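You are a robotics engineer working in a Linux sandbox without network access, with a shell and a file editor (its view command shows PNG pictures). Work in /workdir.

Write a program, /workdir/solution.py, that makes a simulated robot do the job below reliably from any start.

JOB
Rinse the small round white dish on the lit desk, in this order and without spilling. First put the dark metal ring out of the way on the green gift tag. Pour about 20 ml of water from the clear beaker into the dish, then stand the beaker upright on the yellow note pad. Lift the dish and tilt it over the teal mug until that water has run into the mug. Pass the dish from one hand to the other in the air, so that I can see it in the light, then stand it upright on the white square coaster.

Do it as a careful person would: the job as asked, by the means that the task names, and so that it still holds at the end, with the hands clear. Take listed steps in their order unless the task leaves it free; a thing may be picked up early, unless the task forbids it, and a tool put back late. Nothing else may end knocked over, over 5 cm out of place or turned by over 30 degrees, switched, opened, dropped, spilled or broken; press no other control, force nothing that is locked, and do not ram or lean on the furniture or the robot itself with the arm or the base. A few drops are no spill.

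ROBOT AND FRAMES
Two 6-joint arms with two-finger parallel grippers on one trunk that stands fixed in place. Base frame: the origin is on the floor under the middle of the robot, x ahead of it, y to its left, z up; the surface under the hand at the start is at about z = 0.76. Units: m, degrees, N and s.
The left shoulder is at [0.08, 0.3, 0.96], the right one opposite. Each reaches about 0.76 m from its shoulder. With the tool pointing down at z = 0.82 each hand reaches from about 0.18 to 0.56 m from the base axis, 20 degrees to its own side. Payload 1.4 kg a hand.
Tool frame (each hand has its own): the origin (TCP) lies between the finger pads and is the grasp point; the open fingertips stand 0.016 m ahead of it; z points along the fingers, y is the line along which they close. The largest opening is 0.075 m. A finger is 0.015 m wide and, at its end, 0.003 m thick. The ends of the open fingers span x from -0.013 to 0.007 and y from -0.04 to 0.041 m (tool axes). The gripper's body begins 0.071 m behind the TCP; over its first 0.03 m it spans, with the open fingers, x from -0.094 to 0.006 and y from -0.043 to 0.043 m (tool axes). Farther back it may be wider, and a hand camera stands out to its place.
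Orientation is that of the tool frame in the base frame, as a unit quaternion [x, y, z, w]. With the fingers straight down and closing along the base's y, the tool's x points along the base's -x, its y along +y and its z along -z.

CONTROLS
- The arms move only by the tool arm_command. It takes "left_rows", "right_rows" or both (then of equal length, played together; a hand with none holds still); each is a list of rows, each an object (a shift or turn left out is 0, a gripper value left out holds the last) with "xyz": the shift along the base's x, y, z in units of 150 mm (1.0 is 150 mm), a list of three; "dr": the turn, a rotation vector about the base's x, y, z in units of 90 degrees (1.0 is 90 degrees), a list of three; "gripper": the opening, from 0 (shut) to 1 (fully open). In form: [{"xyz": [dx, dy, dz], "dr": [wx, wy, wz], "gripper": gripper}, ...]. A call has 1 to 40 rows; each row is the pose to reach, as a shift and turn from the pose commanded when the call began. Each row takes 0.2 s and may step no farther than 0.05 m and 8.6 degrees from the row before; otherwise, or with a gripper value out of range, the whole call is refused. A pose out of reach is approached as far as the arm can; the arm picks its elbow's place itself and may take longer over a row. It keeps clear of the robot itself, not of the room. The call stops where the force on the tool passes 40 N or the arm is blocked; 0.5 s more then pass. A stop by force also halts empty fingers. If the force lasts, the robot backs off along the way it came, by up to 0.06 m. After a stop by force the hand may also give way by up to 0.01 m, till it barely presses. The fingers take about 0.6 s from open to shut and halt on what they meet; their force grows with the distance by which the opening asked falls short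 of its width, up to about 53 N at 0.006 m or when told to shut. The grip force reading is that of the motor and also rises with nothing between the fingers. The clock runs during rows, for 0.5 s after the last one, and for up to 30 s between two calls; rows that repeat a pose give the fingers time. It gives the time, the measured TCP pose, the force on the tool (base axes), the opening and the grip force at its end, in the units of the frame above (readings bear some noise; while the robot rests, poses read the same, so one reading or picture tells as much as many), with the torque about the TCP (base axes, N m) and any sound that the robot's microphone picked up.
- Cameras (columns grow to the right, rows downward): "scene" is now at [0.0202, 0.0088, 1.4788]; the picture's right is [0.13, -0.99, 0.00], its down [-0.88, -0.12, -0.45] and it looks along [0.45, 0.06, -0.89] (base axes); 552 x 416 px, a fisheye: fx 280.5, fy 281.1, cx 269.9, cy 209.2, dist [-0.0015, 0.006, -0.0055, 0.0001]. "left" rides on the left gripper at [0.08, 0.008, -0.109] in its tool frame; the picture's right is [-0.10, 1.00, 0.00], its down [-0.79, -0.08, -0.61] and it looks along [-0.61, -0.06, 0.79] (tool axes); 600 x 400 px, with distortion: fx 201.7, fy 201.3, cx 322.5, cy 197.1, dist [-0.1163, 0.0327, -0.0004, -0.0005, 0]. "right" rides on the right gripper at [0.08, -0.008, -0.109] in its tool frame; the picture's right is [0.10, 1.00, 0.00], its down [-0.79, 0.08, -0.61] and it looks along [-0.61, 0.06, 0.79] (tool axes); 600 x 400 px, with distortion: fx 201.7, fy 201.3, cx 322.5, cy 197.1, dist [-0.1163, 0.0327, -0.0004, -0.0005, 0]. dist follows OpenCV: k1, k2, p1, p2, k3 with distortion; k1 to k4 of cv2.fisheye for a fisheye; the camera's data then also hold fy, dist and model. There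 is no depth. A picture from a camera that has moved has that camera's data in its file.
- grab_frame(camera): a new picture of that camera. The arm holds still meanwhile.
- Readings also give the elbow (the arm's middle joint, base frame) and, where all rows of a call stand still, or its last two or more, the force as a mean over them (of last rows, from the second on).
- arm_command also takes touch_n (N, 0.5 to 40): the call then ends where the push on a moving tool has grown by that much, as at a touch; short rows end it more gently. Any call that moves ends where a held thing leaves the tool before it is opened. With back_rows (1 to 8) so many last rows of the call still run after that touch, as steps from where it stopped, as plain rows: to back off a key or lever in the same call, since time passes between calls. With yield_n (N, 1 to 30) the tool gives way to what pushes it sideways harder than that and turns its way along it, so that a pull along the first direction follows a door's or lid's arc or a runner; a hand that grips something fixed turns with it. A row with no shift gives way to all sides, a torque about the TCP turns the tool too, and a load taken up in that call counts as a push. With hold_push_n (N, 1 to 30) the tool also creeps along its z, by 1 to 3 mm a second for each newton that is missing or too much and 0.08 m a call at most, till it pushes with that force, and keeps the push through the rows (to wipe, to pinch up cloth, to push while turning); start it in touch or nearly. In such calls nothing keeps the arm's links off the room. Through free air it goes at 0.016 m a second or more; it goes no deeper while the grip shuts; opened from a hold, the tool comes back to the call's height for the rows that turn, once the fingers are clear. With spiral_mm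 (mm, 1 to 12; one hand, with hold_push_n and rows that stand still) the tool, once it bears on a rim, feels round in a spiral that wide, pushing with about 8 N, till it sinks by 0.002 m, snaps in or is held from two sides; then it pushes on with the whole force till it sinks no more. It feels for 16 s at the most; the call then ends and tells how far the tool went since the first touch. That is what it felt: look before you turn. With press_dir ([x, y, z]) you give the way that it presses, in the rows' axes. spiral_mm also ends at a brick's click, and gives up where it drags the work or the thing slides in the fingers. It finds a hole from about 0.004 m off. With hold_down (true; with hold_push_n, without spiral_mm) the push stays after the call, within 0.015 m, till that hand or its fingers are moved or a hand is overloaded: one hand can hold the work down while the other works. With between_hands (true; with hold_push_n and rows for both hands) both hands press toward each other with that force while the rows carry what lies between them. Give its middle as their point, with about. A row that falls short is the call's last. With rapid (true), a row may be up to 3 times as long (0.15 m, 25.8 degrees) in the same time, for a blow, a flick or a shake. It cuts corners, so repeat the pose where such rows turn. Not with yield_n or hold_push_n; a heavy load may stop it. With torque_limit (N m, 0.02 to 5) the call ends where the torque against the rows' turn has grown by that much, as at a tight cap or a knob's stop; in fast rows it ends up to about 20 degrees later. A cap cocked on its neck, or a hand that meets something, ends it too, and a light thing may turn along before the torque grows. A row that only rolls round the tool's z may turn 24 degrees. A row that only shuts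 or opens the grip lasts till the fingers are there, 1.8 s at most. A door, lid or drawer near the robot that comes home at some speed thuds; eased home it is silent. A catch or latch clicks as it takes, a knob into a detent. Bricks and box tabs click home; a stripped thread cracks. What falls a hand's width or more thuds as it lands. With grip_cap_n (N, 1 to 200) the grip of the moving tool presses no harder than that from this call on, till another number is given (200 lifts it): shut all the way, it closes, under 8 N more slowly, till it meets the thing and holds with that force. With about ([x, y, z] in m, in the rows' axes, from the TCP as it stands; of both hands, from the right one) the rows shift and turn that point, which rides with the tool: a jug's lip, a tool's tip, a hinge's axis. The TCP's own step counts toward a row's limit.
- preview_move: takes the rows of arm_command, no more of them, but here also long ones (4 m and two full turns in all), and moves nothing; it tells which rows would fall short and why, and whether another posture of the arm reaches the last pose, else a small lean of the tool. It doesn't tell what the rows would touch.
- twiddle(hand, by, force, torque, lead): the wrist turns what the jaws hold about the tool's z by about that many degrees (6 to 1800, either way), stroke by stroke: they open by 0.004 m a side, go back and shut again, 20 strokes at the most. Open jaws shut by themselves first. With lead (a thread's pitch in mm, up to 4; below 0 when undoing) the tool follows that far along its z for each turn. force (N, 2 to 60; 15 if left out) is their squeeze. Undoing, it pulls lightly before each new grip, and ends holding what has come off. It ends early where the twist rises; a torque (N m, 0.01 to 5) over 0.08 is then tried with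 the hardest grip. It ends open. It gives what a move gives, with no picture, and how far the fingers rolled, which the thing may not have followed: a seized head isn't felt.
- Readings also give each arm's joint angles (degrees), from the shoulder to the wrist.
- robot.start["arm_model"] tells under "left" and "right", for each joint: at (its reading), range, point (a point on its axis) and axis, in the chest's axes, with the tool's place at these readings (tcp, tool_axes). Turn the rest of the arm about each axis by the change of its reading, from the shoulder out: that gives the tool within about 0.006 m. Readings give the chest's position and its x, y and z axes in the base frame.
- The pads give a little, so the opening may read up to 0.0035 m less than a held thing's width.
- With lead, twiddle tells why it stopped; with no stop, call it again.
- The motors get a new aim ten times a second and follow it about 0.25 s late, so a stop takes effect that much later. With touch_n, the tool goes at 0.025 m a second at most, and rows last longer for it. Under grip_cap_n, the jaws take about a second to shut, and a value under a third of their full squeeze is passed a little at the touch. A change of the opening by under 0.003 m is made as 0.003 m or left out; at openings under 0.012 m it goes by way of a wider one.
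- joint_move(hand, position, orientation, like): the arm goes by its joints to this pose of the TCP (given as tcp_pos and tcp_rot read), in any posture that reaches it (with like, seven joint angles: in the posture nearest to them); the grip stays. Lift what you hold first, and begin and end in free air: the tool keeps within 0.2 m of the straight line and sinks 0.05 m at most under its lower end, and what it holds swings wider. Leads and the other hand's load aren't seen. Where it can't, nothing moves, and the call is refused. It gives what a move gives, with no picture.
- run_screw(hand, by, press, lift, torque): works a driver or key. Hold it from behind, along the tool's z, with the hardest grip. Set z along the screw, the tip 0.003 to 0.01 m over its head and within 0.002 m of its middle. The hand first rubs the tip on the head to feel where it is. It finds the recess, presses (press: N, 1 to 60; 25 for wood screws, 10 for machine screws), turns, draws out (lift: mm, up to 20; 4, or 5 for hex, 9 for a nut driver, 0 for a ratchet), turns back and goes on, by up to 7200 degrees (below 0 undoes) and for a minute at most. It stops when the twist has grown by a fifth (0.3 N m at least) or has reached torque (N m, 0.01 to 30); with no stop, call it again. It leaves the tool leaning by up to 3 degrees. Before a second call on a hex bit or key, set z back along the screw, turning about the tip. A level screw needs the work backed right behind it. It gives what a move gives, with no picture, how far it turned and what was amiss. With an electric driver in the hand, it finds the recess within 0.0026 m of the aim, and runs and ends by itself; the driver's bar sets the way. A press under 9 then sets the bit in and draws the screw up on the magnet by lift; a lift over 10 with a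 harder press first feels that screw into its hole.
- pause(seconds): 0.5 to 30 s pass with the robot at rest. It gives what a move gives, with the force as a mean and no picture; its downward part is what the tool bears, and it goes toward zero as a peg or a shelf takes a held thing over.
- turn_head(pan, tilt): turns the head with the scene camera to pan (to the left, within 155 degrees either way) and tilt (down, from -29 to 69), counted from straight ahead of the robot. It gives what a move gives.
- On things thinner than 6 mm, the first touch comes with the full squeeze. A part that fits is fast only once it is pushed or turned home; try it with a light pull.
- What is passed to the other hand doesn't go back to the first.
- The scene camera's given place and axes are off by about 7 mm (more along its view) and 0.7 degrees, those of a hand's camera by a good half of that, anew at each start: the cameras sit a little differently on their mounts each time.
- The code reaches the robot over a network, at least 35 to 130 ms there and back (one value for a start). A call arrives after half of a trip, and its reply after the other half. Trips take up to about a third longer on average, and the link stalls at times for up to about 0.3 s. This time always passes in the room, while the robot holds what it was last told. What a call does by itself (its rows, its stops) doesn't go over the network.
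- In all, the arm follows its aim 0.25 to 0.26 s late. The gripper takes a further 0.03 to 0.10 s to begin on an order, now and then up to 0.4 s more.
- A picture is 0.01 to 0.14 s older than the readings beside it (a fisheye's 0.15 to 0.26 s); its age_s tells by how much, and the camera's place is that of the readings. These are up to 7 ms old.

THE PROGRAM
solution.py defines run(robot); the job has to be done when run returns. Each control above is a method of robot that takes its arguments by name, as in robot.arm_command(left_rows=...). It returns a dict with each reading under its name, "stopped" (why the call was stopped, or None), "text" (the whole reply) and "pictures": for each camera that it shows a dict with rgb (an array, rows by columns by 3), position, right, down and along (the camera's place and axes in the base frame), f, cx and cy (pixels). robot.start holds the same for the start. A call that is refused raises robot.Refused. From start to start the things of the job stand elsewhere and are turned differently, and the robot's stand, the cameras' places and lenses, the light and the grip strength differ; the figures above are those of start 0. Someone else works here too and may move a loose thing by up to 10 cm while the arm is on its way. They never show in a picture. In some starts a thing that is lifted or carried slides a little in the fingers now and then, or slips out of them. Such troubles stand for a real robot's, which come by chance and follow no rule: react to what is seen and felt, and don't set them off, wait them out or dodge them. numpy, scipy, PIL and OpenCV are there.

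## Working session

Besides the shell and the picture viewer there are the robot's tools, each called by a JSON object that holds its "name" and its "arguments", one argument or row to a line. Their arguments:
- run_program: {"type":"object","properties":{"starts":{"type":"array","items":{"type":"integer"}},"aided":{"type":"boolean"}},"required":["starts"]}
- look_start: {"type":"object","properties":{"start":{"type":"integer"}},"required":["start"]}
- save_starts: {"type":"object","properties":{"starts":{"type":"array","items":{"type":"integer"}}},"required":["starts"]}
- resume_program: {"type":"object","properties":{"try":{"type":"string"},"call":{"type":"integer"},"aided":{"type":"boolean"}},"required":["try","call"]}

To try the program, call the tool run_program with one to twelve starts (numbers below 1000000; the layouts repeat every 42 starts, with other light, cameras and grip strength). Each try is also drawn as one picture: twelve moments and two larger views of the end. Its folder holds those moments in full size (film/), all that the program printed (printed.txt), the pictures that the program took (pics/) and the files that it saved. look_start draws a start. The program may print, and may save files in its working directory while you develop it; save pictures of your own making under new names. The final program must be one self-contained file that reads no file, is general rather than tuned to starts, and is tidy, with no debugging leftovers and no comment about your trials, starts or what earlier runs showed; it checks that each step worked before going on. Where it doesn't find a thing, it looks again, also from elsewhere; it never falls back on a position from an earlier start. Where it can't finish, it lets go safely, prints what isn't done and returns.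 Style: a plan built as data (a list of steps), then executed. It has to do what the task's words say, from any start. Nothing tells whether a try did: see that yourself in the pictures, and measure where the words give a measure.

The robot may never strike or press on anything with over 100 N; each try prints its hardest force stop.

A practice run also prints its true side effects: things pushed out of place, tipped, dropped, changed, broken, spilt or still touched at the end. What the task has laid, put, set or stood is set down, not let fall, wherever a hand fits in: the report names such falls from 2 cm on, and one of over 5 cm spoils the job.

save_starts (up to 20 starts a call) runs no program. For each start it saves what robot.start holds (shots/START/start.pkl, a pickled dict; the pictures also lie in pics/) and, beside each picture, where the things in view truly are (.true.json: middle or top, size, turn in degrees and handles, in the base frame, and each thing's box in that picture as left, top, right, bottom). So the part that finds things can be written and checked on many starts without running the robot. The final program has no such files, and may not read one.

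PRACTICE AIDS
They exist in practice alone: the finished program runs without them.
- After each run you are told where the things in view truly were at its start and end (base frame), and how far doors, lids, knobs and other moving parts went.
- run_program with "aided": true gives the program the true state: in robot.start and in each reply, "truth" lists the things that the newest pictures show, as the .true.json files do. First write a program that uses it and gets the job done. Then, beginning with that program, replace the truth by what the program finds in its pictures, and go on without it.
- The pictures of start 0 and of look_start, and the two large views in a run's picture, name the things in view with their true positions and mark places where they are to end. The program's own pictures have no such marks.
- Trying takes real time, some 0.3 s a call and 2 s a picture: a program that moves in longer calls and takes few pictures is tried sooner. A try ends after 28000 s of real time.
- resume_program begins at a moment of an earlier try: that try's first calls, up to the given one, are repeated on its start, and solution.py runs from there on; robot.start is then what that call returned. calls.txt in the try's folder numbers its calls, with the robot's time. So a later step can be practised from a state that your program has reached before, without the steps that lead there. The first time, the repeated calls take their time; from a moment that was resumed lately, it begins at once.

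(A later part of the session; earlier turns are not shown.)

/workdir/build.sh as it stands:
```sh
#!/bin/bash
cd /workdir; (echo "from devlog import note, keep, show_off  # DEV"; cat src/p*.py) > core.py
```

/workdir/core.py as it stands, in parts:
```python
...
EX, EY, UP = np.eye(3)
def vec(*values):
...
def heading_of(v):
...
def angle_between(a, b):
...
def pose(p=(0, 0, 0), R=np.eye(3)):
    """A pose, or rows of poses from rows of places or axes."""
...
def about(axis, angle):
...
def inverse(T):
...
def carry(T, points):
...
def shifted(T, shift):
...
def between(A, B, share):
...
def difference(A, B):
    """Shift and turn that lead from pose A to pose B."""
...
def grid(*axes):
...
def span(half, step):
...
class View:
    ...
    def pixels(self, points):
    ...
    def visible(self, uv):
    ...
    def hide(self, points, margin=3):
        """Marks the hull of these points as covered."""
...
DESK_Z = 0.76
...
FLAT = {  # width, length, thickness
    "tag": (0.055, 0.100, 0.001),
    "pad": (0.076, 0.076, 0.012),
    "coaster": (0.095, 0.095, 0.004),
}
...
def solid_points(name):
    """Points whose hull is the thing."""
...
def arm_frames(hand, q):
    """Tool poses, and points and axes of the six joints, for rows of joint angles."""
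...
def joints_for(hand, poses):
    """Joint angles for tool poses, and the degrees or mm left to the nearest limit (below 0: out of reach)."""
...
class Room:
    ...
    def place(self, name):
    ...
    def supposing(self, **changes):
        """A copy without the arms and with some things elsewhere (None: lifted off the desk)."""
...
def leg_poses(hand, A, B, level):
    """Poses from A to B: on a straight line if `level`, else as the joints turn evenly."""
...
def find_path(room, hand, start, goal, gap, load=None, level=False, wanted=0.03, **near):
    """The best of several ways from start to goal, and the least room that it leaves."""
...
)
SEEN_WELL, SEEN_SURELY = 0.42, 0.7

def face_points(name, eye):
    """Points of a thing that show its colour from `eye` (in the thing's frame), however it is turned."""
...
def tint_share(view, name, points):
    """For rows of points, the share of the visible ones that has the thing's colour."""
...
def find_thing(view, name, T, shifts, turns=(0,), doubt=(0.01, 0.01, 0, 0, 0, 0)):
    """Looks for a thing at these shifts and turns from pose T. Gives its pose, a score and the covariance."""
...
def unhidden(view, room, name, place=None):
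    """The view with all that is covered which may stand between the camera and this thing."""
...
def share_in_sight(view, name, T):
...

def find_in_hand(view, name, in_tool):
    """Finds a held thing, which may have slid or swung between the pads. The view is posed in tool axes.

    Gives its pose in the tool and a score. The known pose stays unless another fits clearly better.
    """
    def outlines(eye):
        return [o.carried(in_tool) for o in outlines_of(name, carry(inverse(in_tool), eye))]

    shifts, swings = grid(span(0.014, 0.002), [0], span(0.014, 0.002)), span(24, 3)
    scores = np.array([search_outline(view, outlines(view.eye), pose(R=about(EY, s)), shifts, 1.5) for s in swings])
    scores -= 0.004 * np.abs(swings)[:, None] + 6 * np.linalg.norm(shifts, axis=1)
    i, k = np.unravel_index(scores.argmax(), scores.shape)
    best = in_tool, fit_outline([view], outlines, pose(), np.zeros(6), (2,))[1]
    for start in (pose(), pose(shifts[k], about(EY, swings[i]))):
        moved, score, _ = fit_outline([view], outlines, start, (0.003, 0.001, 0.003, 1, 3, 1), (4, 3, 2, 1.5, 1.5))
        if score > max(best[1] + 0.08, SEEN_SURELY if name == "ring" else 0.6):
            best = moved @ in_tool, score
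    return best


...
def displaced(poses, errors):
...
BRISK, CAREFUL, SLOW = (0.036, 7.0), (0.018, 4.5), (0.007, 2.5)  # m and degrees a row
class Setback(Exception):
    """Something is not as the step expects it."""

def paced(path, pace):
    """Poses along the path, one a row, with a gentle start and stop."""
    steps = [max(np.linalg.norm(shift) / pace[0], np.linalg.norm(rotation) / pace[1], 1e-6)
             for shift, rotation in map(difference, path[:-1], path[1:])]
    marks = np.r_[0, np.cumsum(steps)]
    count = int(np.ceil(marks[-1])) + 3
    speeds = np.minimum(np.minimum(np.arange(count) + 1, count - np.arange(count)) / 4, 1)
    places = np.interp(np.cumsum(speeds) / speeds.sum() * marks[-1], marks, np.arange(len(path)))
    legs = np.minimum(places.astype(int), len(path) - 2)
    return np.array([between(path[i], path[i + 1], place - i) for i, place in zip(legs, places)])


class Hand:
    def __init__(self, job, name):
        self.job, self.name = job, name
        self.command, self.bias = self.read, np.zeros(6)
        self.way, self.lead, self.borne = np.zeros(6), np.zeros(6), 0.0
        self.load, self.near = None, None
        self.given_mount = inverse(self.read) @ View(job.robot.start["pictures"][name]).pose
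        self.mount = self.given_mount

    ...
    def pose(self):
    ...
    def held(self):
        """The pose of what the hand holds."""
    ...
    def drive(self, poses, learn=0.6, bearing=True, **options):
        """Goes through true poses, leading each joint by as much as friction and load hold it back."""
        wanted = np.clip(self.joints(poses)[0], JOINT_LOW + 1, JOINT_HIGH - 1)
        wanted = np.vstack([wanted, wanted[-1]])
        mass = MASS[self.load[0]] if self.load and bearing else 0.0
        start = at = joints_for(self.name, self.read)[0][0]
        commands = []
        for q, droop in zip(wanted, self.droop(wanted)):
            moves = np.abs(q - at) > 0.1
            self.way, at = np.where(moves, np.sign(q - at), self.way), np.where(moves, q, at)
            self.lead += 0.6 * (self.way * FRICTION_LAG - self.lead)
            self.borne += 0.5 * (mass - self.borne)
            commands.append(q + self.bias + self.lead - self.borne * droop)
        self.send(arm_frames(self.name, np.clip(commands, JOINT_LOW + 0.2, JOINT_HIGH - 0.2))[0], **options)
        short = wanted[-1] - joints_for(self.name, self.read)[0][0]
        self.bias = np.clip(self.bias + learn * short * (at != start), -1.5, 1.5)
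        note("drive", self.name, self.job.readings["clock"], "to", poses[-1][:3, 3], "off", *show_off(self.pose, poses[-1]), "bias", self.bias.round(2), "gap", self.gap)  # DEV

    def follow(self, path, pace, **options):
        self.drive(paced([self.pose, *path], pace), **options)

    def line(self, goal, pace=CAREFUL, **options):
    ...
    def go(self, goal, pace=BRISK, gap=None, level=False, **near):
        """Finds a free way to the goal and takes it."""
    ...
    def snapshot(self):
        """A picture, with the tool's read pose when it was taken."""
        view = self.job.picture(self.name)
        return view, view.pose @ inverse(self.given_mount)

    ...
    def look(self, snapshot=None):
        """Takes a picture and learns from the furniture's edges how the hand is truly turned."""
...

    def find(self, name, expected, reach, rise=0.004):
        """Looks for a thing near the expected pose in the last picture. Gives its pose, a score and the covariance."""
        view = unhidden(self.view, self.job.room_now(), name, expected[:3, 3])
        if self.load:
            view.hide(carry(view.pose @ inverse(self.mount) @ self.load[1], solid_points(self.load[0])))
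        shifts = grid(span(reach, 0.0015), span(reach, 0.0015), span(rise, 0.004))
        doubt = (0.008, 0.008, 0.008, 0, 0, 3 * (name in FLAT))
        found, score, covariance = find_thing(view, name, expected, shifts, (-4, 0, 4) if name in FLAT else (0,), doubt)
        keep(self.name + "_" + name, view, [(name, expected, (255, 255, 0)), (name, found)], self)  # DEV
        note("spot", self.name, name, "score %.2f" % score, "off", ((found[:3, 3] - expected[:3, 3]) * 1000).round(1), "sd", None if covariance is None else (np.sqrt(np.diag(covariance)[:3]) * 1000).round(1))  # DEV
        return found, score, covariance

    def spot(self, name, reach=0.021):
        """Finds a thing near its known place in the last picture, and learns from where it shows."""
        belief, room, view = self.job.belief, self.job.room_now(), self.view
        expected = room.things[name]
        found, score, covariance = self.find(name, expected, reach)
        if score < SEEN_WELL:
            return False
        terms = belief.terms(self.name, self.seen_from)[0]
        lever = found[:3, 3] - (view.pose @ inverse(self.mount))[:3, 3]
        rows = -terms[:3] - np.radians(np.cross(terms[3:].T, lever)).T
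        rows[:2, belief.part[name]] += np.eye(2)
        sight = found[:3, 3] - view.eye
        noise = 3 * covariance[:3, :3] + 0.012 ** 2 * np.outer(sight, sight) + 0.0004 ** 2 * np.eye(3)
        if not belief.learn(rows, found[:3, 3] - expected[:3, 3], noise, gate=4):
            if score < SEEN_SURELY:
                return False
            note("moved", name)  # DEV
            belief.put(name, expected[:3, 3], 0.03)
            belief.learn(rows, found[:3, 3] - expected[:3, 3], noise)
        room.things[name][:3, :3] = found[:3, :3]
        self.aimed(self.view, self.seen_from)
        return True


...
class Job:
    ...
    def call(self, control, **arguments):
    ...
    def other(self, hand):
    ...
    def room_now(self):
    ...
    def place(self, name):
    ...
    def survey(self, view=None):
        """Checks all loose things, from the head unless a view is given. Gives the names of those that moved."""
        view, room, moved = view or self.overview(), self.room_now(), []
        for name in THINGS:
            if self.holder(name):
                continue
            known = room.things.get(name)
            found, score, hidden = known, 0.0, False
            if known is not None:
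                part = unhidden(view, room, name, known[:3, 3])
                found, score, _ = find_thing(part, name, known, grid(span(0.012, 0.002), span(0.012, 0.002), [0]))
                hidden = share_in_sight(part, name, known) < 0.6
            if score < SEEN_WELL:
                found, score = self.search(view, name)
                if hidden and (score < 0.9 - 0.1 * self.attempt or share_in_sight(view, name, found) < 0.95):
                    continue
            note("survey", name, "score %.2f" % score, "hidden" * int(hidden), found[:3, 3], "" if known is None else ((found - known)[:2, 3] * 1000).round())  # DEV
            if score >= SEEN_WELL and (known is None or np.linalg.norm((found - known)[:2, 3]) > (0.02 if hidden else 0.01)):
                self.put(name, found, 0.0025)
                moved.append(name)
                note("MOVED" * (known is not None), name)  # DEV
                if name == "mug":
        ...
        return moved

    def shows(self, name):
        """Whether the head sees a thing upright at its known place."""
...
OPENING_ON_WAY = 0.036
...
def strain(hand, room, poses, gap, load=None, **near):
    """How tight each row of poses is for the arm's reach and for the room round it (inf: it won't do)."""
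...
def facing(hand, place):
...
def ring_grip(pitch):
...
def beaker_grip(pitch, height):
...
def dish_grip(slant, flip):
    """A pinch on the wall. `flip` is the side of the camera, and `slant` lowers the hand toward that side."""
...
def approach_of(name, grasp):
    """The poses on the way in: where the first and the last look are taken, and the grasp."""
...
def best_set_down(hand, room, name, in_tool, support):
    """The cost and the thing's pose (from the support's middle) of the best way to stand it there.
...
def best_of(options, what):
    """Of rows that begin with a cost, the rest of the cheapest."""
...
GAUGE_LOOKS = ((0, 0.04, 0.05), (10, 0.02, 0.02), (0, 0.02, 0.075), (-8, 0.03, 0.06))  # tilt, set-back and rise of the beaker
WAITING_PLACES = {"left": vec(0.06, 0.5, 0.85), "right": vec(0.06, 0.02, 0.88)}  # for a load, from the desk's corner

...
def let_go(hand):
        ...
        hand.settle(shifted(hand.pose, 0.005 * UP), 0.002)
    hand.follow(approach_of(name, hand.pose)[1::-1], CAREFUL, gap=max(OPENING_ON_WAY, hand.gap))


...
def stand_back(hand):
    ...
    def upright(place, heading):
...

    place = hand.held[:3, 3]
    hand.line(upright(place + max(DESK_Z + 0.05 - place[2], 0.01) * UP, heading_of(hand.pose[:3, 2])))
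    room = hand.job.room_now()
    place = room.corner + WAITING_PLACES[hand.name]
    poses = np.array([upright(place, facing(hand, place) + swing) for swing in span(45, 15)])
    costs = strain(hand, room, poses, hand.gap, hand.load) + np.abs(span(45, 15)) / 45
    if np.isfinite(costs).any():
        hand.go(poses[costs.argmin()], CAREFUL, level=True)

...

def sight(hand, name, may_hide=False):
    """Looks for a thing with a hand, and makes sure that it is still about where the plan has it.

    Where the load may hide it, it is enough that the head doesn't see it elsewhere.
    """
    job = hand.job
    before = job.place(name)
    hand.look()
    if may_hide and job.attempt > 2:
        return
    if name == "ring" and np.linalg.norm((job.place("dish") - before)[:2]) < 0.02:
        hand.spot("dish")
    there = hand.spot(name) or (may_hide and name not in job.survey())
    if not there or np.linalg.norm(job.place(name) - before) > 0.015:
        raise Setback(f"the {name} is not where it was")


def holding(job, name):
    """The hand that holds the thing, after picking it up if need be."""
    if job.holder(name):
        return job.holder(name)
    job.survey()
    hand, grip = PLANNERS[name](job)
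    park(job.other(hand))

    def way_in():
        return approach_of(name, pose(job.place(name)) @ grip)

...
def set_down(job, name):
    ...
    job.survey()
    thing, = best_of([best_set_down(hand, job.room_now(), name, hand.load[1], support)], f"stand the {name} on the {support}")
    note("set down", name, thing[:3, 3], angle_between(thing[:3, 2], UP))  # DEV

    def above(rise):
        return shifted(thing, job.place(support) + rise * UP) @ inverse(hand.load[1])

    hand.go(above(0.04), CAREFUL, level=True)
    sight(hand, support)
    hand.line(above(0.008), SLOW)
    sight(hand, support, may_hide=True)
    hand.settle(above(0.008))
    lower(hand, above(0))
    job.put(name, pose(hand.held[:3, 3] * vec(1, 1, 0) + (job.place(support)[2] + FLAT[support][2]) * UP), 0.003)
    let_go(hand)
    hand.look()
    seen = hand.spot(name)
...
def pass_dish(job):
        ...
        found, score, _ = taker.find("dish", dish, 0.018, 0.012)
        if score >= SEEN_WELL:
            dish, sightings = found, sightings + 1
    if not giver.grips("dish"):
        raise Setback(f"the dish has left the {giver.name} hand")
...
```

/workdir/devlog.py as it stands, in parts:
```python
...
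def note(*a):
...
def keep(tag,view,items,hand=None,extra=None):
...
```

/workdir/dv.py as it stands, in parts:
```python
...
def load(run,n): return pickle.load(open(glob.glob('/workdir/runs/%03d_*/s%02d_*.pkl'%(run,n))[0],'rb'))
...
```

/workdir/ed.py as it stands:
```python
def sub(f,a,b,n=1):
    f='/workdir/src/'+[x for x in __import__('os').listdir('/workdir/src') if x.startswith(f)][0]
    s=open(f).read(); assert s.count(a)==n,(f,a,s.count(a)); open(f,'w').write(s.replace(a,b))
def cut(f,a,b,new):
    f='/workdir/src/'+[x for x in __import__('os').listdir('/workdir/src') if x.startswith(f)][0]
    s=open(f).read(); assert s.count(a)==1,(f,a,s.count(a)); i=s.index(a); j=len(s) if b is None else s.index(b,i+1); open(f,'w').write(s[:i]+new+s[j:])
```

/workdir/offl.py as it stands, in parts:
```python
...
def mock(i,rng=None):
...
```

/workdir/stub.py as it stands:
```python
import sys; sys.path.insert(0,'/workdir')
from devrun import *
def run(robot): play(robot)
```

```bash
cd /workdir && sed -n 130,220p src/p5*.py; cat src/p3*.py; for d in runs/02[125]_*; do awk -v d=$(basename $d) '/=====/{s=$2} /^held/ && !/moved \[ ?-?0\. +-?0\. +-?0\.\]/{print d, s, $0}' $d/log.txt | cut -c1-130; done
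```

```text
    shifts, swings = grid(span(0.014, 0.002), [0], span(0.014, 0.002)), span(24, 3)
    scores = np.array([search_outline(view, outlines(view.eye), pose(R=about(EY, s)), shifts, 1.5) for s in swings])
    scores -= 0.004 * np.abs(swings)[:, None] + 6 * np.linalg.norm(shifts, axis=1)
    i, k = np.unravel_index(scores.argmax(), scores.shape)
    best = in_tool, fit_outline([view], outlines, pose(), np.zeros(6), (2,))[1]
    for start in (pose(), pose(shifts[k], about(EY, swings[i]))):
        moved, score, _ = fit_outline([view], outlines, start, (0.003, 0.001, 0.003, 1, 3, 1), (4, 3, 2, 1.5, 1.5))
        if score > max(best[1] + 0.08, SEEN_SURELY if name == "ring" else 0.6):
            best = moved @ in_tool, score
    return best


# ----------------------------------------------------------------------------
# Water
# ----------------------------------------------------------------------------

LEVELS = np.arange(0.02, 0.08, 0.00025)
POOL_LEVELS = np.arange(0.009, 0.0245, 0.0002)
DISH_FLOOR = 0.006
ROW_TIME = 0.2
STEADY_FLOW = 18.0  # ml a second: a weaker stream clings to the beaker's wall, a stronger one splashes
LIP_FLOW = 0.75  # ml a second for each squared degree of tilt past the brim


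def bore(z):
    """The beaker's inner radius at height z."""
    foot, top, height = ROUND["beaker"]
    return foot - GLASS + (top - foot) * z / height


def waterline(view, beaker):
    """For each of LEVELS: how clearly a level line shows there on the near wall of the beaker."""
    eye, up = carry(inverse(beaker), view.eye), beaker[2, :3]
    line = circle(1, 0, np.arctan2(eye[1], eye[0]) + np.linspace(-0.9, 0.9, 48))
    line[:, 2] = -(line @ up) / up[2]
    levels = LEVELS[:, None, None]
    wall = view.sample(view.log, view.pixels(carry(beaker, bore(levels) * line + levels * UP)))
    steps = np.gradient(wall.reshape(len(LEVELS), 8, 6, 3).mean(2), axis=0)
    strength = gaussian_filter1d(np.linalg.norm(steps, axis=-1), 2.5, axis=0)
    return np.log(1 + strength / 0.008).mean(1)


def level_of(waterlines):
    """The level that the pictures agree on, and how far it stands out from any other."""
    score = np.mean(waterlines, 0)
    away = np.abs(LEVELS - LEVELS[score.argmax()])
    weights = np.maximum(score - 0.5 * (score.max() + np.median(score)), 0) * (away < 0.002)
    return float(weights @ LEVELS / weights.sum()), float(score.max() - score[away > 0.003].max())


def millilitres(level):
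    return 1e6 * np.pi * bore((level + GLASS_FLOOR) / 2) ** 2 * (level - GLASS_FLOOR)


def pool_radius(z):
    return 0.029 + (z - 0.017) / 1.08


def pool(view, dish):
    """The ml in the level dish, from the line where the darker water meets its wall; 0 where none shows."""
    height = ROUND["dish"][2]
    eye = carry(inverse(dish), view.eye)
    shores, rises = circle(1, 0, FULL_TURN) * pool_radius(POOL_LEVELS)[:, None, None], POOL_LEVELS[:, None, None]
    shores += rises * UP
    sights = shores + (eye - shores) * (height - rises) / (eye[2] - rises)
    uv = view.pixels(carry(dish, shores))
    seen = (np.linalg.norm(sights[..., :2], axis=-1) < pool_radius(height) - 0.002) & view.visible(uv)
    bright = view.sample(view.log, uv).mean(-1)
    steps, seen = np.clip(bright[6:] - bright[:-6], -0.12, 0.12), seen[6:] & seen[:-6]
    clarity = gaussian_filter1d((steps * seen).sum(1) / np.maximum(seen.sum(1), 14), 1)
    z = np.linspace(DISH_FLOOR, POOL_LEVELS[3 + clarity.argmax()], 50)
    note("pool z %.1f clarity %.3f" % (z[-1] * 1000, clarity.max()))  # DEV
    return float(1e6 * np.pi * np.mean(pool_radius(z) ** 2) * (z[-1] - z[0])) if clarity.max() > 0.07 else 0.0


def dip_tilts(water, portion):
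    """Tilts, one a row, that pour a portion from the beaker at an even flow."""
    rows = max(round(portion / (ROW_TIME * STEADY_FLOW)), 2)
    head = np.sqrt(portion / (rows * ROW_TIME * LIP_FLOW))
    return vec(*[brim_tilt(water - portion * (row + 0.5) / rows) + head for row in range(rows)])


def brim_tilt(water):
    """The tilt at which so many ml reach the beaker's lip."""
    height = ROUND["beaker"][2]
    z, dz = np.linspace(GLASS_FLOOR, height, 400, retstep=True)
    tilts = np.arange(85, 10, -0.5)
    shore = np.clip((bore(height) - np.outer(1 / np.tan(np.radians(tilts)), height - z)) / bore(z), -1, 1)
    wet = bore(z) ** 2 * (np.arccos(shore) - shore * np.sqrt(1 - shore ** 2))
    return float(np.interp(water, 1e6 * dz * wet.sum(1), tilts))


# ----------------------------------------------------------------------------
# The things of the job. A thing's frame lies in the middle of its foot, z up.
# ----------------------------------------------------------------------------

DESK_Z = 0.76
ROUND = {  # foot radius, top radius, height
    "dish": (0.0175, 0.0415, 0.027),
    "ring": (0.0172, 0.0172, 0.018),
    "beaker": (0.0332, 0.0361, 0.110),
    "mug": (0.0385, 0.0392, 0.095),
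}
FLAT = {  # width, length, thickness
    "tag": (0.055, 0.100, 0.001),
    "pad": (0.076, 0.076, 0.012),
    "coaster": (0.095, 0.095, 0.004),
}
LOOKS = {  # the shade that shows the thing, and its usual step at the thing's edge
    "dish": ("white", 0.45), "ring": ("dark", 0.5), "beaker": ("pale", 0.15), "mug": ("green", 0.35),
    "tag": ("green", 0.4), "pad": ("yellow", 0.25), "coaster": ("white", 0.45),
}
RING_SEAT = 0.004
GLASS, GLASS_FLOOR = 0.003, 0.0035  # thickness of the beaker's wall and floor
FULL_TURN = np.linspace(0, 2 * np.pi, 48, endpoint=False)


def flat_corners(name):
    width, length, thickness = FLAT[name]
    return np.array([[x * width / 2, y * length / 2, thickness] for x, y in ((1, 1), (-1, 1), (-1, -1), (1, -1))])


def spare_room(name, support):
    """How far a thing may stand from the middle of a flat support, across it and along it."""
    return vec(*FLAT[support][:2]) / 2 - np.mean(ROUND[name][:2])


def solid_points(name):
    """Points whose hull is the thing."""
    if name in FLAT:
        return np.vstack([flat_corners(name), flat_corners(name) * vec(1, 1, 0)])
    foot, top, height = ROUND[name]
    return np.vstack([circle(foot, 0, FULL_TURN[::3]), circle(top, height, FULL_TURN[::3])])


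def outlines_of(name, eye):
    """The edges of a thing that show from `eye` (in the thing's frame)."""
    look, near_by = LOOKS[name], np.linalg.norm(eye) < 0.35
    if name in FLAT:
        corners = flat_corners(name)
        edge = Outline.polyline(corners[[0, 1, 2, 3, 0]], corners.mean(0), *look, step=0.006)
        if near_by and name != "tag":
            side_shows = ((eye - edge.points) * np.cross(edge.tangents, UP)).sum(1) > 0
            edge.points[side_shows, 2] = 0
        return [edge]
    foot, top, height = ROUND[name]
    if name == "dish":
        return [Outline.arc(top, height, FULL_TURN, UP * height, *look)]
    facing = np.arctan2(eye[1], eye[0])
    radius_at_eye = foot + (top - foot) * eye[2] / height
    half = np.arccos(np.clip(radius_at_eye / np.hypot(eye[0], eye[1]), -0.98, 0.98))
    sweep = np.linspace(-0.9, 0.9, 15)
    near, far = facing + half * sweep, facing + np.pi + (np.pi - half) * sweep
    middle = UP * height / 2
    edges = [Outline.polyline(np.array([circle(foot, 0, a), circle(top, height, a)]), middle, *look, step=height / 14 if height > 0.05 else 0.005)
             for a in (facing - half, facing + half)]
    edges.append(Outline.arc(foot, 0.004 * (name == "mug"), near if eye[2] > 0 else far, middle, *look))
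    if name == "beaker" and near_by:
        edges.append(Outline.arc(foot - GLASS, GLASS_FLOOR, near if eye[2] > 0 else far, middle, "pale", 0.1))
        if eye[2] < 0.8 * height:
            edges.append(Outline.arc(top - GLASS, height, far[2:-2], 0.02 * UP, "white", 0.12))
    if name == "mug":
        edges.append(Outline.arc(top, height, far if eye[2] > height else near, middle, "pale", 0.4))
    else:
        edges.append(Outline.arc(top, height, far if eye[2] > height else near, middle, *look))
    return edges


# ----------------------------------------------------------------------------
# The hands as their own cameras see them (tool axes; the right hand mirrors the left)
# ----------------------------------------------------------------------------

HANDS = ("left", "right")
MIRROR = {"left": 1, "right": -1}
WIDEST = 0.075
FINGER_Z = vec(0.014, 0.003, -0.009, -0.022, -0.037, -0.050, -0.058)
FINGERS = {  # side: thickness at FINGER_Z, x of the back at the root, set-off of the inner edge at both ends
    1: (vec(0.0025, 0.0044, 0.0060, 0.0106, 0.0166, 0.0212, 0.0212), 0.0072, vec(0.0001, 0.0018)),
    -1: (vec(0.0032, 0.0056, 0.0082, 0.0144, 0.0215, 0.0278, 0.0282), 0.0020, vec(0.0007, 0.0023)),
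}


def finger_edges(hand, gap):
    """For each finger its side, its outer edge and its inner edge."""
    for side, (thickness, root_x, set_off) in FINGERS.items():
        side *= MIRROR[hand]
        outer = np.c_[np.interp(FINGER_Z, (-0.058, 0.016), (root_x, 0.0052)), side * (gap / 2 + thickness), FINGER_Z]
        inner = np.c_[(-0.011, -0.048), side * (gap / 2 + set_off), (0.014, -0.03)]
        yield side, outer, inner


def finger_outlines(hand, gap):
    outlines = []
    for side, outer, inner in finger_edges(hand, gap):
        face = side * gap / 2
        outlines += [Outline.polyline(outer, vec(-0.01, face, -0.04), "dark", 0.3, step=0.003),
                     Outline.polyline(inner, vec(0, face + side * 0.01, -0.03), "dark", 0.3, step=0.003),
                     Outline([[0.0052, face + side * 0.0012, 0.016]] * 4, [EY] * 4, EY * face, "dark", 0.3)]
    return outlines


def hide_hand(view, T, hand, gap, fingers=True, margin=3):
    """Covers the gripper, whose tool frame is at T, in a view."""
    for side, outer, inner in finger_edges(hand, gap) if fingers else ():
        root = [[x, side * (gap / 2 + t), -0.066] for x in (0.004, -0.085) for t in (0, 0.027)]
        view.hide(carry(T, np.vstack([outer[:3], inner, [[0.005, side * gap / 2, 0.016]]])), margin)
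        view.hide(carry(T, np.vstack([outer[2:], inner[1:], root])), margin)
    view.hide(carry(T, grid((0.003, -0.09), (-0.048, 0.048), (-0.066, -0.095))), margin)
    view.hide(carry(T, grid((0.007, -0.01), MIRROR[hand] * (gap / 2 + vec(-0.039, 0.02)), (-0.063, -0.07))), margin)
    view.hide(carry(T, grid((-0.015, -0.07), (-0.03, 0.03), (-0.095, -0.15))), margin)
022_start1 3 held left ring score 1.00 moved [-1.4 -0.   1.3] [ 0.1  1.5 -0.1] gap 0.0331
022_start1 4 held left beaker score 0.70 moved [ 0.3 -0.6  1.7] [ 0.1 -0.6 -0.2] gap 0.0686
022_start1 4 held left beaker score 0.74 moved [-0.3  0.3 -0.4] [-0.1  0.2  0.1] gap 0.0686
022_start1 6 held left dish score 0.94 moved [-2.6 -1.   2.1] [ 2.7 -1.2 -1.1] gap 0.0031
022_start1 6 held left dish score 0.71 moved [ 0.3 -0.   0.9] [ 0.6  0.8 -0.4] gap 0.003
022_start1 8 held right dish score 0.71 moved [0.7 0.5 1.1] [ 0.2 -2.5  0.5] gap 0.0034
022_start1 8 held right dish score 0.80 moved [-0.2  0.2  0.3] [ 0.9 -0.5  0.2] gap 0.0034
022_start10 3 held left ring score 0.99 moved [-2.  -0.1  2.3] [ 0.1  2.9 -0.2] gap 0.0332
022_start10 3 held left ring score 1.00 moved [-0.2  0.1  1.8] [-0.4  1.   0.6] gap 0.0332
022_start10 4 held left beaker score 0.83 moved [-0.2 -0.3  1.3] [-0.1 -0.1  0.1] gap 0.0676
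022_start10 4 held left beaker score 0.74 moved [-0.6 -0.2  0.8] [ 0.  -0.4 -0. ] gap 0.0676
022_start10 5 held left beaker score 0.86 moved [ 0.5 -0.1 -0.5] [ 0.1  0.1 -0.2] gap 0.0676
022_start10 6 held left dish score 0.82 moved [-2.5 -0.2  2.9] [ 2.2 -2.9 -0.7] gap 0.0024
022_start10 6 held left dish score 0.69 moved [ 2.4 -0.2  8.3] [0.3 2.6 0. ] gap 0.002
022_start10 8 held right dish score 0.85 moved [ 1.1 -0.3  3.3] [ 1.6 -4.7 -0. ] gap 0.0024
022_start10 8 held right dish score 0.94 moved [-0.1  0.2 -0.1] [1.  0.6 0.1] gap 0.0024
022_start13 3 held left ring score 0.99 moved [-0.8 -0.1 -0.5] [ 0.   1.7 -0. ] gap 0.0343
022_start13 4 held left beaker score 0.75 moved [-1.2 -0.7  1.5] [ 0.  -0.1 -0.1] gap 0.0677
022_start13 4 held left beaker score 0.65 moved [-0.2  0.3 -0.6] [-0.1 -0.2  0.2] gap 0.0677
022_start13 6 held right dish score 0.77 moved [-1.8  0.6  2.3] [-2.2 -4.7  0.1] gap 0.002
022_start13 6 held right dish score 0.99 moved [-0.4  0.8  1.9] [-1.2  0.1  0.4] gap 0.002
022_start13 7 held left dish score 0.75 moved [-2.7 -0.1  1.8] [ 1.4 -6.  -0.5] gap 0.0024
022_start13 8 held left dish score 0.92 moved [-0.  -0.6  0.7] [ 1.2  1.  -0. ] gap 0.0024
022_start14 3 held right ring score 0.93 moved [-1.5  0.1 -1.3] [ 0.   1.2 -0.1] gap 0.0348
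022_start14 4 held left beaker score 0.76 moved [-0.1 -0.   1.2] [ 0.1 -0.7 -0.1] gap 0.068
022_start14 5 held left beaker score 0.92 moved [ 0.4 -0.  -0.6] [-0.  -0.1  0. ] gap 0.0671
022_start14 6 held left dish score 0.87 moved [-2.6 -0.4  1.2] [ 1.9 -5.1 -0. ] gap 0.0022
022_start14 6 held left dish score 0.91 moved [4.3 0.8 5. ] [ 0.4  2.4 -0.3] gap 0.002
022_start14 7 held left dish score 1.00 moved [0.9 0.5 3.4] [ 0.1 -0.7  0.1] gap 0.0018
022_start14 8 held right dish score 0.93 moved [-1.7  1.2 -0.1] [-2.3 -3.8 -0. ] gap 0.0042
022_start4 3 held left ring score 1.00 moved [-0.3 -0.  -1.2] [ 0.   1.3 -0. ] gap 0.0343
022_start4 4 held left beaker score 0.82 moved [-0.8 -0.4  1.1] [ 0.1 -0.4 -0.2] gap 0.0686
022_start4 6 held left dish score 0.75 moved [-1.4  0.1  0.8] [ 1.4 -9.5 -0.5] gap 0.0024
022_start4 6 held left dish score 0.87 moved [ 0.5 -0.6  0.5] [1.  0.9 0. ] gap 0.0024
022_start4 8 held right dish score 0.89 moved [-0.9  1.1  0.7] [-2.3 -1.8  0.3] gap 0.002
022_start6 4 held left beaker score 0.81 moved [-0.8 -0.5  1.3] [ 0.  -0.4 -0.1] gap 0.0683
022_start6 5 held left beaker score 0.93 moved [-0.1 -0.2  0.6] [ 0.  -0.2 -0.1] gap 0.0683
022_start6 6 held left dish score 1.03 moved [-2.1 -0.   2.6] [ 1.7 -4.2 -0.1] gap 0.0021
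022_start6 8 held right dish score 0.96 moved [ 2.1 -0.3  2.9] [-1.2 -0.5 -0.3] gap 0.0035
022_start7 3 held left ring score 1.00 moved [ 0.2 -0.2 -1.6] [ 0.1  1.1 -0. ] gap 0.0346
022_start7 4 held left beaker score 0.81 moved [-0.9 -0.6  1.9] [ 0.  -0.2 -0.1] gap 0.0686
022_start7 5 held left beaker score 0.76 moved [ 0.4  0.5 -0.7] [-0.2 -0.6  0.4] gap 0.068
022_start7 5 held left beaker score 0.97 moved [-0.1 -0.   0.8] [ 0.  -0.5 -0. ] gap 0.068
022_start7 6 held left dish score 0.85 moved [-2.9 -0.6  1.8] [ 2.1 -3.2 -0.5] gap 0.003
022_start7 6 held left dish score 0.74 moved [-0.7  0.4  1. ] [ 0.1 -0.6 -0.1] gap 0.0024
022_start7 7 held left dish score 0.95 moved [2.  0.1 6. ] [ 0.1  1.1 -0.3] gap 0.0019
022_start7 8 held right dish score 0.98 moved [1.  0.  1.3] [ 1.1 -0.3  0.3] gap 0.0043
022_start9 4 held left beaker score 0.67 moved [ 0.1 -0.2  1.8] [ 0.1 -0.9 -0.2] gap 0.0688
022_start9 4 held left beaker score 0.90 moved [-0.5 -0.2  0.1] [-0.   0.2  0. ] gap 0.0688
022_start9 5 held left beaker score 0.67 moved [ 0.3 -0.3  0.7] [ 0.1 -0.4 -0.2] gap 0.0688
022_start9 6 held right dish score 0.78 moved [-2.  -0.1  3.8] [-0.9 -8.6  0.2] gap 0.004
022_start9 7 held left dish score 0.94 moved [-1.2 -1.6  0.4] [ 0.2 -3.6 -0.3] gap 0.006
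025_start10 3 held left ring score 0.92 moved [-2.5 -0.3  2.1] [ 0.5  2.8 -0.6] gap 0.0332
025_start10 4 held left beaker score 0.77 moved [-0.2 -0.4  1.2] [-0.1 -0.1  0.1] gap 0.0676
025_start10 6 held left dish score 0.88 moved [-2.7 -0.3  3.1] [ 2.4 -3.2 -0.7] gap 0.0024
025_start10 6 held left dish score 0.85 moved [-0.1  0.4  0.2] [-0.1  0.4 -0.1] gap 0.0024
025_start10 8 held right dish score 1.00 moved [-0.2  1.4 -0.5] [ 0.4 -3.2  0.4] gap 0.006
025_start11 4 held left beaker score 0.70 moved [-0.8 -0.3  2.3] [ 0.1 -0.2 -0.2] gap 0.0684
025_start11 6 held left dish score 0.87 moved [ 1.1 -0.4  0.9] [ 1.9 -8.9 -0.5] gap 0.0022
025_start11 6 held left dish score 0.93 moved [ 0.3 -0.   0.8] [ 0.8  0.9 -0. ] gap 0.0022
025_start11 8 held right dish score 0.83 moved [0.2 0.8 0.8] [-1.8 -1.1  0.3] gap 0.0019awk: fatal: cannot open file `runs/021_start0/log.txt' for reading: No such file or directory
```

```bash
cd /workdir && python - <<'E'
from ed import *
# pacing by joints, resync after a stop, pause near full stretch
cut('p6','def paced(path, pace):','class Hand:','''def paced(hand, stops, pace):
    """Poses along straight legs between the stops, one a row, with a gentle start and end."""
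    path = np.concatenate([stops[:1]] + [leg_poses(hand.name, a, b, True) for a, b in zip(stops, stops[1:])])
    joint_steps = np.abs(np.diff(hand.joints(path)[0], axis=0)).max(1)
    steps = [max(np.linalg.norm(shift) / pace[0], np.linalg.norm(rotation) / pace[1], joints / (1.2 * pace[1]), 1e-6)
             for (shift, rotation), joints in zip(map(difference, path[:-1], path[1:]), joint_steps)]
    marks = np.r_[0, np.cumsum(steps)]
    count = int(np.ceil(marks[-1])) + 3
    speeds = np.minimum(np.minimum(np.arange(count) + 1, count - np.arange(count)) / 4, 1)
    places = np.interp(np.cumsum(speeds) / speeds.sum() * marks[-1], marks, np.arange(len(path)))
    legs = np.minimum(places.astype(int), len(path) - 2)
    return np.array([between(path[i], path[i + 1], place - i) for i, place in zip(legs, places)])


''')
sub('p6','self.drive(paced([self.pose, *path], pace), **options)','self.drive(paced(self, [self.pose, *path], pace), **options)')
sub('p6','''        self.command, self.bias = self.read, np.zeros(6)
        self.way,''','''        self.command, self.command_lost, self.bias = self.read, False, np.zeros(6)
        self.way,''')
sub('p6','''                self.command, self.bias = self.read, np.zeros(6)
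                raise''','''                self.command, self.command_lost = self.read, True
                raise''')
sub('p6','''        short = wanted[-1] - joints_for(self.name, self.read)[0][0]
''','''        if self.command_lost and learn:  # a stop leaves the commanded pose unknown; where the arm ends up tells it
            missed = np.concatenate(difference(arm_frames(self.name, wanted[-1])[0][0], self.read))
            self.command, self.command_lost, learn = displaced(self.command[None], missed[None])[0], False, 0
            note("RESYNC", missed)  # DEV
        short = wanted[-1] - joints_for(self.name, self.read)[0][0]
''')
sub('p6','''        """A picture, with the tool's read pose when it was taken."""
''','''        """A picture, with the tool's read pose when it was taken. A stretched arm is given time to come to rest."""
        if joints_for(self.name, self.read)[0][0, 2] < 42:
            self.job.call("pause", seconds=1)
''')
cut('p6','    def find(self, name, expected, reach, rise=0.004):','        keep(self.name + "_" + name','''    def view_of(self, name, place):
        """The last picture, with all covered that may hide a thing at this place."""
        view = unhidden(self.view, self.job.room_now(), name, place)
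        if self.load:
            view.hide(carry(view.pose @ inverse(self.mount) @ self.load[1], solid_points(self.load[0])))
        return view

    def find(self, name, expected, reach, rise=0.004):
        """Looks for a thing in the last picture, first close to the expected pose. Gives its pose, a score and the covariance."""
        view, best = self.view_of(name, expected[:3, 3]), None
        doubt = (0.008, 0.008, 0.008, 0, 0, 3 * (name in FLAT))
        for half in sorted({min(reach, 0.006), reach}):
            shifts = grid(span(half, 0.0015), span(half, 0.0015), span(rise, 0.004))
            finding = find_thing(view, name, expected, shifts, (-4, 0, 4) if name in FLAT else (0,), doubt)
            if best is None or finding[1] > best[1] + 0.08:
                best = finding
        found, score, covariance = best
''')
sub('p6','''    def spot(self, name, reach=0.021):
        """Finds a thing near its known place in the last picture, and learns from where it shows."""''','''    def spot(self, name, reach=0.021, may_have_moved=True):
        """Finds a thing near its known place in the last picture, and learns from where it shows."""''')
sub('p6','''            if score < SEEN_SURELY:
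                return False''','''            if score < SEEN_SURELY or not may_have_moved:
                return False''')
sub('p5','''def find_in_hand(''','''def plainly_gone(view, name, T):
    """Whether a good part of the thing's place is in sight, and not in the thing's colour."""
    faces = carry(T, face_points(name, carry(inverse(T), view.eye)))
    return view.visible(view.pixels(faces)).mean() > 0.3 and tint_share(view, name, faces) < 0.5


def find_in_hand(''')
sub('p7','share_in_sight(view, name, found) < 0.95):','share_in_sight(unhidden(view, room, name, found[:3, 3]), name, found) < 0.95):')
cut('p9','def sight(hand, name, may_hide=False):','def holding(','''def sight(hand, name, may_hide=False):
    """Looks for a thing with a hand, twice if need be, and makes sure that it is still about where the plan has it.

    Where the load may hide it, it is enough that neither the hand nor the head sees it gone.
    """
    job = hand.job
    before = job.place(name)

    def seen(reach, may_have_moved):
        hand.look()
        if name == "ring" and np.linalg.norm((job.place("dish") - before)[:2]) < 0.02:
            hand.spot("dish", reach, may_have_moved)
        return hand.spot(name, reach, may_have_moved)

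    there = seen(0.021, False)
    if not there:
        job.call("pause", seconds=0.8)
        there = seen(0.042, not may_hide or job.attempt < 2)
    if not there and may_hide:
        gone = job.attempt < 2 and plainly_gone(hand.view_of(name, before), name, job.room.things[name])
        note("hidden", name, "gone" * int(gone))  # DEV
        there = job.attempt > 2 or not gone and name not in job.survey()
    if not there or np.linalg.norm(job.place(name) - before) > 0.015:
        raise Setback(f"the {name} is not where it was")


''')
sub('p9','"right": vec(0.06, 0.02, 0.88)}','"right": vec(0.04, -0.09, 0.92)}')
sub('p9','"left": vec(0.06, 0.5, 0.85)','"left": vec(0.05, 0.52, 0.87)')
sub('p9','''    hand.follow(approach_of(name, hand.pose)[1::-1], CAREFUL, gap=max(OPENING_ON_WAY, hand.gap))
''','''    way_out = approach_of(name, hand.pose)[1::-1]
    hand.follow(way_out if hand.joints(way_out[1])[1][0] > 1 else way_out[:1], CAREFUL, gap=max(OPENING_ON_WAY, hand.gap))
''')
sub('p9','''    place = hand.held[:3, 3]
    hand.line(upright(place + max(DESK_Z + 0.05 - place[2], 0.01) * UP, heading_of(hand.pose[:3, 2])))
''','''    place = hand.held[:3, 3]
    rise = max(DESK_Z + 0.05 - place[2], 0.01) * UP
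    tilted = angle_between(hand.held[:3, 2], UP) > 25
    hand.line(upright(place + rise, heading_of(hand.pose[:3, 2])) if tilted else shifted(hand.pose, rise))
''')
sub('p9','hand.go(poses[costs.argmin()], CAREFUL, level=True)','hand.go(poses[costs.argmin()], CAREFUL, level=True, wanted=0.045)')
cut('p9','    thing, = best_of([best_set_down(hand, job.room_now(), name, hand.load[1], support)]','    hand.line(above(0.008), SLOW)','''
    def above(rise):
        return shifted(thing, job.place(support) + rise * UP) @ inverse(hand.load[1])

    for _ in range(2):  # a closer look may put the chosen pose at the end of the arm's reach
        thing, = best_of([best_set_down(hand, job.room_now(), name, hand.load[1], support)], f"stand the {name} on the {support}")
        note("set down", name, thing[:3, 3], angle_between(thing[:3, 2], UP), hand.joints(above(0)))  # DEV
        hand.go(above(0.04), CAREFUL, level=True)
        sight(hand, support)
        if hand.joints(above(0))[1][0] > 10:
            break
''')
sub('p9','''        if score >= SEEN_WELL:
            dish, sightings = found, sightings + 1
''','''        if score >= GLIMPSED:
            dish, sightings = between(dish, found, min(score / 0.6, 1) ** 2), sightings + 1
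''')
sub('p5','SEEN_WELL, SEEN_SURELY = 0.42, 0.7','GLIMPSED, SEEN_WELL, SEEN_SURELY = 0.3, 0.42, 0.7')
E
./build.sh; grep -n "def difference" -A8 src/p1*.py; grep -n "def between" -A6 src/p1*.py; cat offl.py | head -40
```

```text
82:def difference(A, B):
83-    """Shift and turn that lead from pose A to pose B."""
84-    return B[:3, 3] - A[:3, 3], rotvec_of(B[:3, :3] @ A[:3, :3].T)
85-
86-
87-def circle(radius, z, angles):
88-    angles = np.asarray(angles, float)
89-    return np.stack([radius * np.cos(angles), radius * np.sin(angles), np.full(angles.shape, z)], -1)
90-
77:def between(A, B, share):
78-    R = turn(share * rotvec_of(B[:3, :3] @ A[:3, :3].T)) @ A[:3, :3]
79-    return pose(A[:3, 3] + share * (B[:3, 3] - A[:3, 3]), R)
80-
81-
82-def difference(A, B):
83-    """Shift and turn that lead from pose A to pose B."""
from dv import *
import devlog, time
from types import SimpleNamespace as NS
def mock(i,rng=None):
    s=start(i); T=truth(i); job=Job(NS(start=s)); D=tpose(T['pin dish'])[:3,3]; job.room.corner=D-[.073,.228,.76]; job.room.corner[2]=0
    job.readings=dict(s)
    for h in job.hands: setpose(job,h,parked(h.name))
    for n in THINGS:
        P=tpose(T[NAMES[n]])
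        if n=='mug': P[:3,3]=carry(P,[-.019,0,0]); job.room.handle=T['mug']['yaw']
        if n in ROUND: P=pose(P[:3,3])
        job.put(n,P,.002)
    return job
def setpose(job,h,P):
    P=job.belief.as_read(h.name,P[None])[0]; job.readings[h.name+'_tcp_pos']=P[:3,3]; job.readings[h.name+'_tcp_rot']=Rotation.from_matrix(P[:3,:3]).as_quat()
if __name__=='__main__':
  for i in range(30):
    job=mock(i); L=[]; core.note=lambda *a:L.append(a); t=time.time(); out='%2d'%i
    for pl,n,sup in((plan_ring,'ring','tag'),(plan_beaker,'beaker','pad')):
        try:
            h,g=pl(job); c,th=best_set_down(h,job.room_now().supposing(**{n:None}),n,inverse(g),sup); g0=pose(R=about(UP,-heading_of(g[:3,2])))@g
            out+=' | %s %-5s pitch %2.0f z %.3f head %4.0f pick %.2f put %.2f off %4.1f head %4.0f'%(n,h.name,-np.degrees(np.arcsin(g[2,2])),g[2,3],heading_of(g[:3,2]),best_pick(h,job.room,n,g0)[0],c,np.hypot(*th[:2,3])*1000,heading_of((th@g)[:3,2]))
            job.put(n,pose(job.place(sup)+th[:3,3]),.002)
        except Setback as e: out+=' | '+str(e)
    print(out,'%.1fs'%(time.time()-t))
```

```bash
cd /workdir && cat > t30.py <<'E'
from offl import *
core.note=lambda *a:None
for i in range(0,30,2):
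    job=mock(i); out='%2d'%i
    for h in job.hands:
        for n,g,sup in (('ring',ring_grip(46),'tag'),('beaker',beaker_grip(28,.055),'pad'),('dish',dish_grip(20,1),'coaster'),('dish',dish_grip(20,-1),'coaster')):
            room=job.room_now().supposing(**{n:None}); room.arms={job.other(h).name:job.room.arms[job.other(h).name]}
            load=(n,inverse(g))
            def upright(place,heading): return pose(place,about(UP,heading-heading_of(g[:3,2])))@g
            place=room.corner+WAITING_PLACES[h.name]
            poses=np.array([upright(place,facing(h,place)+s) for s in span(45,15)])
            costs=strain(h,room,poses,.03,load)+np.abs(span(45,15))/45
            c,th=best_set_down(h,room,n,load[1],sup); fr=np.nan
            if np.isfinite(c) and np.isfinite(costs).any():
                S=shifted(th,room.place(sup)+.05*UP)@g
                p,fr=find_path(room,h.name,S,poses[costs.argmin()],.03,load,True,wanted=.045)
            out+=' | %s%s %4.1f %3.0f'%(h.name[0],n[0],costs.min(),fr*1000)
    print(out,flush=True)
E
python t30.py
```

```text
 0 | lr  0.0  15 | lb  0.0  53 | ld  0.0  51 | ld  0.0  50 | rr  0.0 nan | rb  0.0  46 | rd  0.0  37 | rd  0.0  40
 2 | lr  0.0  23 | lb  0.0  53 | ld  0.0  25 | ld  0.0  35 | rr  0.0  40 | rb  0.0  53 | rd  0.0  11 | rd  0.0   3
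 4 | lr  0.0  25 | lb  0.0  53 | ld  0.0  48 | ld  0.0  50 | rr  0.0 nan | rb  0.0  52 | rd  0.0  33 | rd  0.0  41
 6 | lr  0.0   8 | lb  0.0  49 | ld  0.0  50 | ld  0.0  51 | rr  0.0  49 | rb  0.0  53 | rd  0.0  37 | rd  0.0  46
 8 | lr  0.0  30 | lb  0.0  50 | ld  0.0  50 | ld  0.0  50 | rr  0.0  43 | rb  0.0  46 | rd  0.0  24 | rd  0.0  44
10 | lr  0.0  19 | lb  0.0  53 | ld  0.0  48 | ld  0.0  51 | rr  0.0  40 | rb  0.0  46 | rd  0.0  28 | rd  0.0  37
12 | lr  0.0  23 | lb  0.0  49 | ld  0.0  47 | ld  0.0  50 | rr  0.0  43 | rb  0.0  53 | rd  0.0  25 | rd  0.0  36
14 | lr  0.0  13 | lb  0.0  53 | ld  0.0  23 | ld  0.0  42 | rr  0.0  44 | rb  0.0  44 | rd  0.0  43 | rd  0.0  34
16 | lr  0.0  24 | lb  0.0  51 | ld  0.0  29 | ld  0.0  30 | rr  0.0  31 | rb  0.0  44 | rd  0.0   9 | rd  0.0  20
18 | lr  0.0  49 | lb  0.0  51 | ld  0.0  26 | ld  0.0  25 | rr  0.0  36 | rb  0.0  53 | rd  0.0 nan | rd  0.0  19
20 | lr  0.0  21 | lb  0.0  53 | ld  0.0  26 | ld  0.0  18 | rr  0.0  13 | rb  0.0  55 | rd  0.0   7 | rd  0.0 nan
22 | lr  0.0  20 | lb  0.0  28 | ld  0.0  52 | ld  0.0  45 | rr  0.0  26 | rb  0.0 nan | rd  0.0  16 | rd  0.0  49
24 | lr  0.0  28 | lb  0.0  47 | ld  0.0  26 | ld  0.0  26 | rr  0.0  43 | rb  0.0  37 | rd  0.0  22 | rd  0.0  17
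26 | lr  0.0  20 | lb  0.0  51 | ld  0.0  59 | ld  0.0  43 | rr  0.0  45 | rb  0.0  52 | rd  0.0  41 | rd  0.0  30
28 | lr  0.0  30 | lb  0.0  50 | ld  0.0  50 | ld  0.0  49 | rr  0.0  43 | rb  0.0  52 | rd  0.0  12 | rd  0.0  47
```

```bash
cd /workdir && cp stub.py solution.py
```

```text
(no output)
```

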